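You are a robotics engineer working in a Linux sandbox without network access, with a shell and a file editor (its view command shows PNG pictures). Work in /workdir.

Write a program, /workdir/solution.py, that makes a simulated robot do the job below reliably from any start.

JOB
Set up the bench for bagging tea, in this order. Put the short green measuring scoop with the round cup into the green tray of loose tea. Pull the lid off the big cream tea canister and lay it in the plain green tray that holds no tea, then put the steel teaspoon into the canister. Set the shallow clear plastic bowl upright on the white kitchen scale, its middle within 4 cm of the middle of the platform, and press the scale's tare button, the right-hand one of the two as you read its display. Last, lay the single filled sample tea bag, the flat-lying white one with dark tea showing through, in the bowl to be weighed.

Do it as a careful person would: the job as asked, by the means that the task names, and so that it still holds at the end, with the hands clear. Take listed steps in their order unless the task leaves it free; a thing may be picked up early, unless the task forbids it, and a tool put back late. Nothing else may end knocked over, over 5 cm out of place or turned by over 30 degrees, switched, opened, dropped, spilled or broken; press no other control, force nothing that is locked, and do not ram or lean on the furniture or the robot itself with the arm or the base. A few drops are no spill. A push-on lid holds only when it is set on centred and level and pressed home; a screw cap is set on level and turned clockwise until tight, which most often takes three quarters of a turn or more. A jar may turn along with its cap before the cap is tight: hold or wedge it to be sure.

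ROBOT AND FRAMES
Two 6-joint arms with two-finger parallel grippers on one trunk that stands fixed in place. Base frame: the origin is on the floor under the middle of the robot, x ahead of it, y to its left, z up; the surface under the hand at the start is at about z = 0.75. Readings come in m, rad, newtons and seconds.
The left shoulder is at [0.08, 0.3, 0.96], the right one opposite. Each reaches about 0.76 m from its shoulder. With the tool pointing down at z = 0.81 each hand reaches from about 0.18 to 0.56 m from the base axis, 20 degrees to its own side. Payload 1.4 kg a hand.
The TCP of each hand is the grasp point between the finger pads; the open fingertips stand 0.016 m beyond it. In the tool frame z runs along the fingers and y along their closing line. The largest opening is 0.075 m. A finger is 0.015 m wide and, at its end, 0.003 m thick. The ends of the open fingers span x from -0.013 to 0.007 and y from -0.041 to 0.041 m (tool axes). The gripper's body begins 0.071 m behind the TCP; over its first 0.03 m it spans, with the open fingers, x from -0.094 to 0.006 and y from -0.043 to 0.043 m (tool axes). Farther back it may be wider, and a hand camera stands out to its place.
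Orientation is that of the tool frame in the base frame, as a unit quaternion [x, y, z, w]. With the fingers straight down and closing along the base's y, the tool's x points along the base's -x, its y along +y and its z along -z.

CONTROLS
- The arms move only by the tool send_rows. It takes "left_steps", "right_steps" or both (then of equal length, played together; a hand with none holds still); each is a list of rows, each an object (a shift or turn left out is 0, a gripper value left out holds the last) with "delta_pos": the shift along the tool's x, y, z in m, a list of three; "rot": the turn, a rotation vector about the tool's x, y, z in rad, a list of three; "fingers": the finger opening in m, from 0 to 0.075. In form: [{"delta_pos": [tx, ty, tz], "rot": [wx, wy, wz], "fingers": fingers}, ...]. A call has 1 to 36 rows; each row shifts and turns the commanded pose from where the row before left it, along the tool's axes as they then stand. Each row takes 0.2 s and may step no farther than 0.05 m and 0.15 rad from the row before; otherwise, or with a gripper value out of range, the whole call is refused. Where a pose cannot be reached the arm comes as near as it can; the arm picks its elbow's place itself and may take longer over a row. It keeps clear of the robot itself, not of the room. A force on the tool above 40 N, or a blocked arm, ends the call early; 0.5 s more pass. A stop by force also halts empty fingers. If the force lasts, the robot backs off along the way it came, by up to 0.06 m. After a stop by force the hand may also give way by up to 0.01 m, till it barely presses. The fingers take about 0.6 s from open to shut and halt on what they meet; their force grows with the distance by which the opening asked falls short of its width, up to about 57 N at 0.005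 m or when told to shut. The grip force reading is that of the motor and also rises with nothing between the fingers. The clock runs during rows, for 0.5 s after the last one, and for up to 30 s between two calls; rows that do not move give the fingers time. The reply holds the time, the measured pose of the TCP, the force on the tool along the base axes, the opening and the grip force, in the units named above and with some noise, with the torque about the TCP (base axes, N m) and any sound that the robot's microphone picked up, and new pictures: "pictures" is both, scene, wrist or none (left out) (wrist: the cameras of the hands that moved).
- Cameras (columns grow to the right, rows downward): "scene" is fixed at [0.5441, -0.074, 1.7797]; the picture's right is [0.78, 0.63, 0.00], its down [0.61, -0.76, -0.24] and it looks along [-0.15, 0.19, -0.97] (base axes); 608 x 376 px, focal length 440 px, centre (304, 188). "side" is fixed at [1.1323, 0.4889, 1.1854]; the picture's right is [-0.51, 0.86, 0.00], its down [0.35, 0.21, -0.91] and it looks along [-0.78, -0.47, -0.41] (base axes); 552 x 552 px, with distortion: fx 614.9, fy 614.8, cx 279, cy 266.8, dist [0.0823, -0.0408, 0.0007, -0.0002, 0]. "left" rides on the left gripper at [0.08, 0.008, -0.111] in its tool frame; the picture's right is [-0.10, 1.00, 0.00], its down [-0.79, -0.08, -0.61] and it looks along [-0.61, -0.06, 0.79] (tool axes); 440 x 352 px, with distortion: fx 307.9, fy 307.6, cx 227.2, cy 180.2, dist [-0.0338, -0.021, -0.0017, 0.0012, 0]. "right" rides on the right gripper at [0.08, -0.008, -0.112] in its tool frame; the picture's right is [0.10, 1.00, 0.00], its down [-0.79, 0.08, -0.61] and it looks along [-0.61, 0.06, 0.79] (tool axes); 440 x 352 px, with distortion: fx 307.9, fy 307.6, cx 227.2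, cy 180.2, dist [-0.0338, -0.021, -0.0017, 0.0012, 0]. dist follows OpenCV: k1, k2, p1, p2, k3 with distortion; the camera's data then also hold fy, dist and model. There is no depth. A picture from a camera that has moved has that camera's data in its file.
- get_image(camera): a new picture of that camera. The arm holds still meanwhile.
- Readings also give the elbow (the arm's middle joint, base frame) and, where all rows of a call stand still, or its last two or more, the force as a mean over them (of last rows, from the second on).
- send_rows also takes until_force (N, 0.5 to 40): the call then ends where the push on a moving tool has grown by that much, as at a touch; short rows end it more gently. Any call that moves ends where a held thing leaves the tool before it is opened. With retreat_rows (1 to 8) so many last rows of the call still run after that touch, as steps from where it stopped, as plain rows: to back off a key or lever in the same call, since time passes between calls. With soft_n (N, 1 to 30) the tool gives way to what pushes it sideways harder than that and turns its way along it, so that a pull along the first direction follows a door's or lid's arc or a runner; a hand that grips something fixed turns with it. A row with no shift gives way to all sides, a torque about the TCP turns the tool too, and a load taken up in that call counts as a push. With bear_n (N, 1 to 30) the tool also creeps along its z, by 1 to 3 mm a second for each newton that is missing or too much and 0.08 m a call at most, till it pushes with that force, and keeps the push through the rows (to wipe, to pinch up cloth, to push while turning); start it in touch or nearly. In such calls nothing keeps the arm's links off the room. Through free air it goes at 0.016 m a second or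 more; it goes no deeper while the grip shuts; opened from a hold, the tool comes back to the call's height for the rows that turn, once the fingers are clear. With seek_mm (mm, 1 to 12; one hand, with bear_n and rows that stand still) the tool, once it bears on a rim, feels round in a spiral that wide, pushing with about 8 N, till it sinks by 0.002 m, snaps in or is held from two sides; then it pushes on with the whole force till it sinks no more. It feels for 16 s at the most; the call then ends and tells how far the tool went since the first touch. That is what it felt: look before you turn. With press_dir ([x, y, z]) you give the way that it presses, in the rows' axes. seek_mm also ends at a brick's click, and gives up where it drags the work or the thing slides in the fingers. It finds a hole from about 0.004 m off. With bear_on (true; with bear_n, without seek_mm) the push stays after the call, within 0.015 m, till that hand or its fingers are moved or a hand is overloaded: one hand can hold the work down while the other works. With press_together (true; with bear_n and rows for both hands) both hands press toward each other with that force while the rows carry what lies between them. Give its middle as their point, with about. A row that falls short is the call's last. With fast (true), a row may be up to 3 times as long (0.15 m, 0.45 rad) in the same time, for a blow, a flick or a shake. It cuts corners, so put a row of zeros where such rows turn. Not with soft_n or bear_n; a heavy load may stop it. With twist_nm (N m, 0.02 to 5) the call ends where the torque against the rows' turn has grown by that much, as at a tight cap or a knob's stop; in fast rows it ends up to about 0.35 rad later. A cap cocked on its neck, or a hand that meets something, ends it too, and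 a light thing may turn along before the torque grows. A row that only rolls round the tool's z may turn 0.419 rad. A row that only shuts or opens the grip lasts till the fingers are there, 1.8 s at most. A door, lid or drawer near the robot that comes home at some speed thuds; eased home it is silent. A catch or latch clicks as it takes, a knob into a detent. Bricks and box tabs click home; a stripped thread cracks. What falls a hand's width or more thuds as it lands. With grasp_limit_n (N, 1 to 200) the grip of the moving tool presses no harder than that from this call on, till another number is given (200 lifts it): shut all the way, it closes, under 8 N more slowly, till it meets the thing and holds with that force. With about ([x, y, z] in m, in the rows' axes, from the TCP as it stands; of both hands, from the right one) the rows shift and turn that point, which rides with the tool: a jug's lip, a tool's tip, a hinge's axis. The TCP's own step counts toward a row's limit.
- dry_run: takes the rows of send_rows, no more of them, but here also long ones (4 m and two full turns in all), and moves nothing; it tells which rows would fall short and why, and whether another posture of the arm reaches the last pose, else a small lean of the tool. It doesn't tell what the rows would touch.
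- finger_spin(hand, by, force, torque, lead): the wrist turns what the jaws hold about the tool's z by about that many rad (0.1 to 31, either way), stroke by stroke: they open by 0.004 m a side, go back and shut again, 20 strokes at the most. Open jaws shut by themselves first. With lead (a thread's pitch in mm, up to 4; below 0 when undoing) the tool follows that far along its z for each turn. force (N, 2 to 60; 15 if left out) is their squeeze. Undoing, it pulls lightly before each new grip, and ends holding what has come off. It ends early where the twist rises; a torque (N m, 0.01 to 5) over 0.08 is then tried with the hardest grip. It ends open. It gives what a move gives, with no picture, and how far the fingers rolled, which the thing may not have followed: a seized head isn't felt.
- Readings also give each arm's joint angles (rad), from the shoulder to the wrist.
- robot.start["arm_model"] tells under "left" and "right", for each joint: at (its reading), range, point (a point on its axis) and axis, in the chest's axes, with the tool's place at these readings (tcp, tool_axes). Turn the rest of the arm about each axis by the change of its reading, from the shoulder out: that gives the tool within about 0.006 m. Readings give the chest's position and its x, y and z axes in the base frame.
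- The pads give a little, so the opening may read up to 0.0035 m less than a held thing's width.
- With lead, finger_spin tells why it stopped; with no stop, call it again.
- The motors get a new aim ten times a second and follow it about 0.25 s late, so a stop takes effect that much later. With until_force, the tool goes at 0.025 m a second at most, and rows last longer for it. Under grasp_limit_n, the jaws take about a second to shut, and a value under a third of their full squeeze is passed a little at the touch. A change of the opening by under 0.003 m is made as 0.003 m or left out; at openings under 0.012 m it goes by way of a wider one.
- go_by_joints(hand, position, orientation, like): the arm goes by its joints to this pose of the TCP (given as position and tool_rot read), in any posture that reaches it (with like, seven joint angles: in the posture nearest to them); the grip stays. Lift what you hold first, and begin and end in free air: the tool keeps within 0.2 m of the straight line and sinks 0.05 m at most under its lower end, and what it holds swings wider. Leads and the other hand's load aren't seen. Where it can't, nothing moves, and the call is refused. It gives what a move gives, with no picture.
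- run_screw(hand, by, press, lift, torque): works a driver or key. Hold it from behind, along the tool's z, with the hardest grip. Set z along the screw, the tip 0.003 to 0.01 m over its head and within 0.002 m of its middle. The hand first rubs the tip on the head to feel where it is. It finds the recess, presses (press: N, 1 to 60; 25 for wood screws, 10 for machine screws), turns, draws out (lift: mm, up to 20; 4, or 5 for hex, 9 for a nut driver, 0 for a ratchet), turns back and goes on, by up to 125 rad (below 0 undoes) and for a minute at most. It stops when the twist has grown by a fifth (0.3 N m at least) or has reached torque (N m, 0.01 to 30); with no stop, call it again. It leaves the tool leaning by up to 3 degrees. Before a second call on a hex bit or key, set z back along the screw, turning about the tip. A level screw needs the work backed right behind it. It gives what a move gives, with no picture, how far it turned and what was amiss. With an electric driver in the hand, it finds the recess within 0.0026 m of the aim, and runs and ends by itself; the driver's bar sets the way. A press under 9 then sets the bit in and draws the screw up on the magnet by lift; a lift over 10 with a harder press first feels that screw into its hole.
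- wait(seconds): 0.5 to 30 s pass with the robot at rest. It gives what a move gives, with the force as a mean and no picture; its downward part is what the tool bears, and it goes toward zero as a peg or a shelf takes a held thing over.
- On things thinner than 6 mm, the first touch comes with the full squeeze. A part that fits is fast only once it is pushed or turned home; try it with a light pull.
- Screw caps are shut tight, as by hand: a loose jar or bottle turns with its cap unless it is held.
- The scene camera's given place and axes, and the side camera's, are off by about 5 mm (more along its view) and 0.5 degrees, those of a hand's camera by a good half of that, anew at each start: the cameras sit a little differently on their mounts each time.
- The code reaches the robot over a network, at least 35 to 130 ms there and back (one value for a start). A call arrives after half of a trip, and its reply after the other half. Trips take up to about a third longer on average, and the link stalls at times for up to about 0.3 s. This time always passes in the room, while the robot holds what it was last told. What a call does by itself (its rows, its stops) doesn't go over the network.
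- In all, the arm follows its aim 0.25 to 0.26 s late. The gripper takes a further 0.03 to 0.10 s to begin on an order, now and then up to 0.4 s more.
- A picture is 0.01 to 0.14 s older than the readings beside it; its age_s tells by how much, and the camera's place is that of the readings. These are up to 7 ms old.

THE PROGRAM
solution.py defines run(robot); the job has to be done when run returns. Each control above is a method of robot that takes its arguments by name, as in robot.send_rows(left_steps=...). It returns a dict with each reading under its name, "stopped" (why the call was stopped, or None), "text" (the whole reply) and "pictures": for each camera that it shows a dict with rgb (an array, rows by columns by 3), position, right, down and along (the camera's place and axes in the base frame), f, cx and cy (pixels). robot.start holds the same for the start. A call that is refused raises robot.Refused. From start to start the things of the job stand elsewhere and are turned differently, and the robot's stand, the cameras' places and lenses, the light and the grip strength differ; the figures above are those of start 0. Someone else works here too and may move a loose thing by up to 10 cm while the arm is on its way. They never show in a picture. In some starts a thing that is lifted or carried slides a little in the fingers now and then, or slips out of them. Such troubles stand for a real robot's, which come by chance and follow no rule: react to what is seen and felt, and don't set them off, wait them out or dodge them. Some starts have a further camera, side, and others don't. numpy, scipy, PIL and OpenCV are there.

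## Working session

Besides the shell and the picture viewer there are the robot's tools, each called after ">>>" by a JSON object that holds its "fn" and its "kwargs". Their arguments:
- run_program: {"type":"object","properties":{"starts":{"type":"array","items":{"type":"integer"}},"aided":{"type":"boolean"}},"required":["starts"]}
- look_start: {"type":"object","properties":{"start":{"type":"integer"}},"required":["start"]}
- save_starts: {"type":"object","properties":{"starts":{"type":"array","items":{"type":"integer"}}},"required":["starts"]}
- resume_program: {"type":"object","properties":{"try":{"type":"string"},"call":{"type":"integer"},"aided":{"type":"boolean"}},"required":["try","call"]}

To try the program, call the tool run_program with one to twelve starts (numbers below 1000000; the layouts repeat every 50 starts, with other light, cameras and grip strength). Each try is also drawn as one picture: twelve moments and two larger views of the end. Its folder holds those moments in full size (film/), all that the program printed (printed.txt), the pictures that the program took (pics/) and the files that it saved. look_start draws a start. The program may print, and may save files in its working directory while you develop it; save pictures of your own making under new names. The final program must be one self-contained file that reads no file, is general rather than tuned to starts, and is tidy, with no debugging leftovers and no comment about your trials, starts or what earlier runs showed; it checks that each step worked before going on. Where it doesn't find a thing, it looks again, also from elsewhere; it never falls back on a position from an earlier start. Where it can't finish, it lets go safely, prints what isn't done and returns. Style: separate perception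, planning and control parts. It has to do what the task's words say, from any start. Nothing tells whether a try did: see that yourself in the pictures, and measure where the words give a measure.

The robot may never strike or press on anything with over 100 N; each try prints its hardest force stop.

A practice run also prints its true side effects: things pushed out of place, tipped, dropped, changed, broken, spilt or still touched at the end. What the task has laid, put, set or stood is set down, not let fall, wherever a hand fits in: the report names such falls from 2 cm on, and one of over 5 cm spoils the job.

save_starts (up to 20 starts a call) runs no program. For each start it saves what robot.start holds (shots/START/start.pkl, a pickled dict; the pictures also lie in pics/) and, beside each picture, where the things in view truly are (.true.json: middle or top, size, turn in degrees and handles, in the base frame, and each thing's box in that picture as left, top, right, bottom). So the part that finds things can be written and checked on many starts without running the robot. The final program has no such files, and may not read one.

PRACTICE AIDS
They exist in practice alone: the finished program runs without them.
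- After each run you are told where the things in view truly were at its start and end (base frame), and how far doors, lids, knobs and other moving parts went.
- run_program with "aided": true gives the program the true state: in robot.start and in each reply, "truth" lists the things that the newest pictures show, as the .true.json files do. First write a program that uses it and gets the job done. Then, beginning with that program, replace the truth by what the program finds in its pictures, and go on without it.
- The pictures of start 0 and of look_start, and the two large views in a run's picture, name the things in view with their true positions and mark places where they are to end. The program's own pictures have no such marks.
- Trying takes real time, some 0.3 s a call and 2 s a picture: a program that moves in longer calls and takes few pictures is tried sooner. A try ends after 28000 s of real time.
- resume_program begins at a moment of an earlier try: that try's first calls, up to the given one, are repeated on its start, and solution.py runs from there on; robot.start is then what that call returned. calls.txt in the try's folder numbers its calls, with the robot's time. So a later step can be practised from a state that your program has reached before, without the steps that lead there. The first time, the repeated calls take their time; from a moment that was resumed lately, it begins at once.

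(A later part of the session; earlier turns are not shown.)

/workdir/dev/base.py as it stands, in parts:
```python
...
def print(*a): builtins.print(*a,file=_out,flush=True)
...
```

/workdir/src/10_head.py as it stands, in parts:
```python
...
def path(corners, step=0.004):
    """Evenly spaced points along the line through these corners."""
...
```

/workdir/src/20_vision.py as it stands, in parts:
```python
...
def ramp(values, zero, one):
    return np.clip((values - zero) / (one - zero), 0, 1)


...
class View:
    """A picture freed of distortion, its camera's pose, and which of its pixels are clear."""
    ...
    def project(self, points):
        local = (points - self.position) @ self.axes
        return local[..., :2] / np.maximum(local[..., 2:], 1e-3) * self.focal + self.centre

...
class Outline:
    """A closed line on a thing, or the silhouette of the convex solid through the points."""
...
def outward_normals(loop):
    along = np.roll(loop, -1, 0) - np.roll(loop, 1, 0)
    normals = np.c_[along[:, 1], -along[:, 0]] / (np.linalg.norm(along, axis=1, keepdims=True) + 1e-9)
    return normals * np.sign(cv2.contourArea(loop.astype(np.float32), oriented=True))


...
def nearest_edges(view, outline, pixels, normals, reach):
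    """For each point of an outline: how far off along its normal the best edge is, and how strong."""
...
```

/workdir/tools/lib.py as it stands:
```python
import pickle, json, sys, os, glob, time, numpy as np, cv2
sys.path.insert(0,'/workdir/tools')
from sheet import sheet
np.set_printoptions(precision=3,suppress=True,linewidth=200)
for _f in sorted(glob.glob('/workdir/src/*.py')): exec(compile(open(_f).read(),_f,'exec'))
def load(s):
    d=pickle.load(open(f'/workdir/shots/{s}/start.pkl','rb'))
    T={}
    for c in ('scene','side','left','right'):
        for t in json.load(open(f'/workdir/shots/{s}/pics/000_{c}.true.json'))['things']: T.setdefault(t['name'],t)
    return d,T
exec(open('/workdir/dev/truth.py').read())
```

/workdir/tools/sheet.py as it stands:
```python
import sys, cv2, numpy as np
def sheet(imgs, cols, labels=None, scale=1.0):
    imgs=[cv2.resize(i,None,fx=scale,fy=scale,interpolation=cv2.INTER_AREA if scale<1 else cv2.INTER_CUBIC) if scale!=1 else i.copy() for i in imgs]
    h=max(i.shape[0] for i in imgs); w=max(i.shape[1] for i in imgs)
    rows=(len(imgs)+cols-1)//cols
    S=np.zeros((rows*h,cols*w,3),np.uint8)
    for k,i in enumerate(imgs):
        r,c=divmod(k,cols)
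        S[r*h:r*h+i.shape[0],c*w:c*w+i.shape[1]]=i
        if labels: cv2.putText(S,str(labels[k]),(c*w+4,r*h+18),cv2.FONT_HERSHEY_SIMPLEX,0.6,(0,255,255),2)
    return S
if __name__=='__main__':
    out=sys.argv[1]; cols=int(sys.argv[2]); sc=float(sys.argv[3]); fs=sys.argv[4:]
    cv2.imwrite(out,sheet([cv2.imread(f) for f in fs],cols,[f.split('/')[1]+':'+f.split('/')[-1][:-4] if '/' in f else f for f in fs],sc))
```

```bash
cd /workdir; cat > tools/fing2.py <<'E'
from lib import *
# corners: x, y beyond the inner face, z
C0=np.array([(7,20.5,-42),(6,6.5,-13),(5,3,15.5),(5,0.5,16),(-5,0,14),(-13,0,8),(-30,0,-12),(-42,0,-31)],float)
free=[(0,1),(1,1),(1,2),(2,1),(3,0),(4,2),(5,2),(6,0),(7,0)]
def shape(th,opening):
    C=C0.copy()
    for (i,j),t in zip(free,th): C[i,j]+=t
    C[2,0]=C[3,0]; C=C/1000
    seg=lambda a,b,n:[a+(b-a)*(i+.5)/n for i in range(n)]
    pts=np.array(sum([seg(C[i],C[i+1],n) for i,n in enumerate((8,12,3,3,3,6,6))],[]))+[0,opening/2,0]
    return [pts,pts*[1,-1,1]],C
data=[]
for s in range(40):
    d,T=load(s)
    for side in('left','right'):
        v=View(d['pictures'][side]); R=Rotation.from_quat(d[side+'_tool_rot']).as_matrix(); p=np.array(d[side+'_position']); data.append((v,R,p,d[side+'_opening'],side))
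th=np.zeros(len(free)); X=np.zeros((len(data),3))
for it in range(5):
    H=np.eye(len(th))/4; g=-th/4; S=[]
    for k,(v,R,p,op,side) in enumerate(data):
        wp=lambda pts,x:(pts+x)@R.T+p
        O=[Outline('brightness',pts,-1) for pts in shape(th,op)[0]]
        X[k],P,seen,sup=fit(v,O,wp,X[k],np.zeros(3),np.eye(3)*0.003**2,(14,8,4,2,2) if it==0 else (4,2,2)); S.append(sup)
        for c,o in enumerate(O):
            uv=v.project(wp(o.points,X[k])); n=outward_normals(uv); r,w,_=nearest_edges(v,o,uv,n,3); w=ramp(w,2,16)/(1+r**2)*0.1; w[[0,-1]]=0
            J=np.stack([((v.project(wp(shape(th+0.01*e,op)[0][c],X[k]))-uv)*n).sum(1)/0.01 for e in np.eye(len(th))],1)
            H+=J.T@(J*w[:,None]); g+=J.T@(w*r)
    th+=np.linalg.solve(H,g)*1.3
    print(it,np.percentile(S,[0,10,50]).round(2),[(X[i::2].mean(0)*1000).round(1) for i in(0,1)],(X.std(0)*1000).round(1),(abs(X).max(0)*1000).round(1))
print((shape(th,0.075)[1]*1000).round(1).tolist())
I=[]
for k in np.argsort(S)[[0,1,2,40]]:
    v,R,p,op,side=data[k]; im=cv2.resize(v.rgb[:,:,::-1],None,fx=2.5,fy=2.5,interpolation=cv2.INTER_CUBIC)
    for pts in shape(th,op)[0]:
        for u in v.project((pts+X[k])@R.T+p): cv2.circle(im,tuple(np.round((u+.5)*2.5-.5).astype(int)),1,(255,255,0),-1)
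    I.append(im[280:680,150:1000])
cv2.imwrite('view/a.png',sheet(I,2,None,1))
E
python3 tools/fing2.py
```

```text
0 [0.76 0.83 0.87] [array([ 1.7, -0.1, -1. ]), array([ 1.1, -0.1, -1.8])] [2.2 1.7 2.1] [6.5 4.4 8.7]
1 [0.87 0.91 0.95] [array([ 1.6, -0.1, -0.9]), array([ 0.9, -0.1, -1.6])] [2.2 1.7 2.3] [6.7 4.5 9.2]
2 [0.88 0.91 0.95] [array([ 1.5, -0.1, -0.8]), array([ 0.9, -0.1, -1.4])] [2.2 1.7 2.3] [6.6 4.5 9.3]
3 [0.88 0.91 0.94] [array([ 1.5, -0.1, -0.6]), array([ 0.8, -0.1, -1.3])] [2.2 1.7 2.3] [6.6 4.5 8.9]
4 [0.84 0.91 0.95] [array([ 1.4, -0.1, -0.5]), array([ 0.8, -0.1, -1.2])] [2.2 1.7 2.3] [6.6 4.5 8.8]
[[7.0, 18.1, -42.0], [6.0, 6.9, -12.4], [5.0, 2.9, 15.5], [5.0, 0.5, 16.0], [-5.0, 0.0, 15.7], [-13.0, 0.0, 8.0], [-27.2, 0.0, -12.0], [-39.1, 0.0, -31.0]]
```

View /workdir/view/a.png

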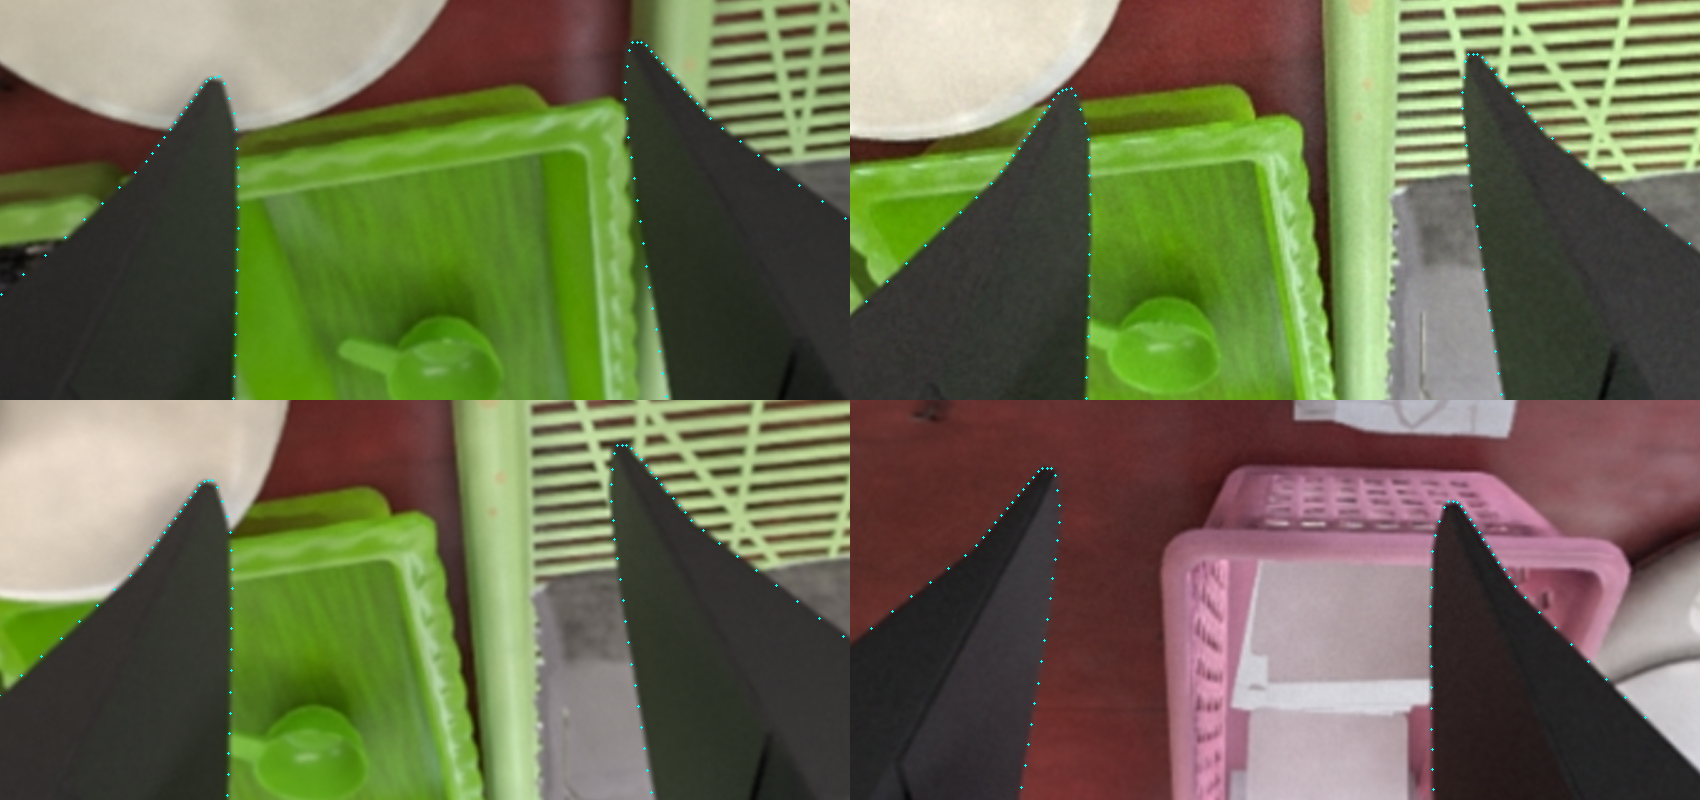

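```bash
cd /workdir; python3 - <<'E'
import sys; sys.path.insert(0,'tools')
from lib import *
for r in ('004','005'):
    L=pickle.load(open(f'runs/{r}_start1/log.pkl','rb')); print([(i,l['cam'][:2],l['tag']) for i,l in enumerate(L)])
E
ls runs/005_start1 runs/005_start1/film; cat runs/005_start1/out.txt | cut -c1-220 | head -40
```

```text
[(0, 'le', 'scoop120'), (1, 'si', 'scoop120'), (2, 'le', 'scoop60'), (3, 'le', 'scoop30'), (4, 'le', 'scoop0'), (5, 'si', 'scoop0'), (6, 'le', 'closed'), (7, 'le', 'lifted'), (8, 'si', 'lifted'), (9, 'le', 'overtea'), (10, 'le', 'intea'), (11, 'si', 'intea'), (12, 'le', 'left tea'), (13, 'le', 'lid100'), (14, 'le', 'lid50'), (15, 'le', 'lid0'), (16, 'si', 'lid0'), (17, 'le', 'closed'), (18, 'le', 'lifted'), (19, 'si', 'lifted'), (20, 'sc', 'lifted')]
[(0, 'le', 'lidover'), (1, 'si', 'lidover'), (2, 'le', 'liddown'), (3, 'si', 'liddown'), (4, 'le', 'open can'), (5, 'si', 'open can'), (6, 'ri', 'spoon'), (7, 'ri', 'spoon'), (8, 'ri', 'scale'), (9, 'ri', 'scale'), (10, 'ri', 'bowl100'), (11, 'ri', 'bowl50'), (12, 'ri', 'bowl0'), (13, 'si', 'bowl0'), (14, 'ri', 'bowl lifted'), (15, 'si', 'bowl lifted'), (16, 'ri', 'bowl over'), (17, 'ri', 'tare60'), (18, 'ri', 'tare20'), (19, 'si', 'tare20'), (20, 'ri', 'tare0'), (21, 'si', 'tare0'), (22, 'ri', 'tared'), (23, 'ri', 'bag100'), (24, 'ri', 'bag40')]
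runs/005_start1:
calls.txt
film
film.png
log.pkl
out.txt
pics
printed.txt
solution.py

runs/005_start1/film:
00_0s.png
01_18s.png
02_29s.png
03_48s.png
04_66s.png
05_66s.png
06_83s.png
07_94s.png
08_113s.png
09_134s.png
10_150s.png
11_175s.png
[[0.47, 0.27, 0.859], -89.0, 0]
closed left p [0.4723 0.2713 0.8756] err mm [10.8  0.3 16.8] deg [-0.2 -3.2 -0.1] f [0.8 0.6 2.1] open 0.0198 50.3 t 75.7
[[0.459, 0.271, 0.904], -90.0, 3]
down left p [0.6705 0.2853 0.8401] err mm [-74.6 -18.5  35.5] deg [-1.2 -5.7 -3.1] f [0.7 0.1 4.7] open 0.02 50.5 t 86.5
[0.28, -0.28, 4.75] [[0.669, 0.278, 0.823], -69.0, 9]
down left p [0.6726 0.2854 0.8363] err mm [-72.5 -18.4  39.7] deg [-1.3 -6.5 -3.2] f [0.8 0.2 4.8] open 0.02 49.9 t 87.7
[0.54, -0.38, 5.07] [[0.671, 0.277, 0.819], -70.0, 11]
down left p [0.6708 0.2875 0.8243] err mm [-74.3 -16.3  35.7] deg [-1.  -5.8 -2.9] f [-2.3  0.2  4.3] open 0.0192 49.9 t 88.9
[-1.59, 0.19, 3.76] [[0.669, 0.277, 0.807], -69.0, 25]
down left p [0.6714 0.2894 0.8223] err mm [-73.7 -14.4  41.7] deg [-0.9 -6.1 -2.8] f [0.7 1.1 4.8] open 0.0192 49.9 t 90.0
[1.58, 0.37, 5.08] [[0.67, 0.28, 0.804], -69.0, 25]
down left p [0.6753 0.2888 0.8205] err mm [-69.8 -15.   47.9] deg [-0.8 -7.  -2.8] f [-0.1  0.6  6.1] open 0.0192 50.4 t 91.2
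[-0.38, 0.57, 6.49] [[0.675, 0.28, 0.803], -69.0, 26]
down left p [0.6772 0.2901 0.8156] err mm [-67.9 -13.7  51. ] deg [ 0.1 -7.3 -2.9] f [-2.8 -0.5  5.9] open 0.0192 49.8 t 92.3
[-2.34, 0.04, 6.64] [[0.676, 0.282, 0.798], -70.0, 23]
down left p [0.6821 0.2917 0.8143] err mm [-63.  -12.1  57.7] deg [ 0.8 -8.4 -2.8] f [-1.8 -0.6  8.1] open 0.0192 49.8 t 93.5
[-1.95, -0.48, 8.01] [[0.682, 0.283, 0.798], -71.0, 23]
down left p [0.6865 0.292  0.8138] err mm [-58.6 -11.8  65.2] deg [ 1.2 -9.7 -2.8] f [-1.6  0.3  8.6] open 0.0192 49.6 t 94.7
[-0.89, -0.66, 9.41] [[0.687, 0.284, 0.797], -71.0, 23]
[[0.691, 0.275, 0.796], -73.0, 21]
[[0.66, 0.275, 0.797], -76.0, 22]
[[ 0.7487 -0.5863  0.3094]
 [-0.6531 -0.572   0.4963]
 [-0.114  -0.5736 -0.8112]]
at right p [0.4178 0.0452 0.7837] err mm [ 1.5 -1.9  3.4] deg [-0.1 -0.3  0.2] f [-2.1 -4.5  3.2] open 0.0304 0.0 t 131.8
[[0.471, 0.104, 0.769], -89.0, 0]
closed right p [0.4171 0.0466 0.7824] err mm [ 0.8 -0.5  2.1] deg [ 0.1 -0.2  0.2] f [-0.5 -1.9  2. ] open 0.0052 20.6 t 134.5
[[0.471, 0.093, 0.78], -96.0, 13]
lifted right p [0.4148 0.0428 0.8596] err mm [ -1.5  -4.3 -10.7] deg [-0.8  0.8  0.2] f [ 1.5  0.4 -3.2] open 0.0052 20.8 t 135.6
[[0.468, 0.089, 0.855], -96.0, 12]
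down right p [ 0.5743 -0.0953  0.8376] err mm [0.1 0.8 5.9] deg [ 0.1 -0.3  0.2] f [-0.8  0.4  2. ] open 0.0052 20.8 t 143.0
[-0.49, 0.13, 2.52] [[0.639, -0.063, 0.837], -118.0, 13]
down right p [ 0.5736 -0.0956  0.8288] err mm [-0.6  0.5  5.1] deg [-0.  -0.1  0.1] f [-0.5 -0.2  2.4] open 0.0052 20.9 t 144.2
[-1.09, -0.03, 2.09] [[0.639, -0.064, 0.828], -118.0, 13]
down right p [ 0.5737 -0.095   0.8216] err mm [-0.5  1.1  5.9] deg [-0.1 -0.1  0.2] f [ 0.1 -0.4  0.9] open 0.0052 20.8 t 145.3
[-0.01, 0.11, 1.73] [[0.639, -0.064, 0.821], -118.0, 13]
down right p [ 0.574  -0.0949  0.8126] err mm [-0.2  1.2  4.9] deg [-0.1 -0.1  0.2] f [ 0.6 -0.3  1.3] open 0.0052 20.9 t 146.5
[-0.01, -0.05, 1.81] [[0.639, -0.064, 0.812], -118.0, 13]
down right p [ 0.5778 -0.0935  0.8102] err mm [ 3.6  2.6 10.5] deg [ 0.4 -1.2  0.2] f [-0.8 -0.4  2.7] open 0.0052 21.2 t 147.7
[-0.13, -0.06, 3.16] [[0.643, -0.062, 0.812], -118.0, 15]
```

```bash
cd /workdir; python3 - <<'E'
import sys; sys.path.insert(0,'tools')
from lib import *
A=pickle.load(open(f'runs/004_start1/log.pkl','rb')); B=pickle.load(open(f'runs/005_start1/log.pkl','rb'))
S=[A[7],A[9],A[12],A[18],A[20],B[0],B[4],B[5],B[14],B[16],B[18],B[22]]
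I=[cv2.resize(l['pic']['rgb'][:,:,::-1],(400,320)) for l in S]
cv2.imwrite('view/a.png',sheet(I,4,[l['tag'] for l in S],1))
E
```

```text
(no output)
```

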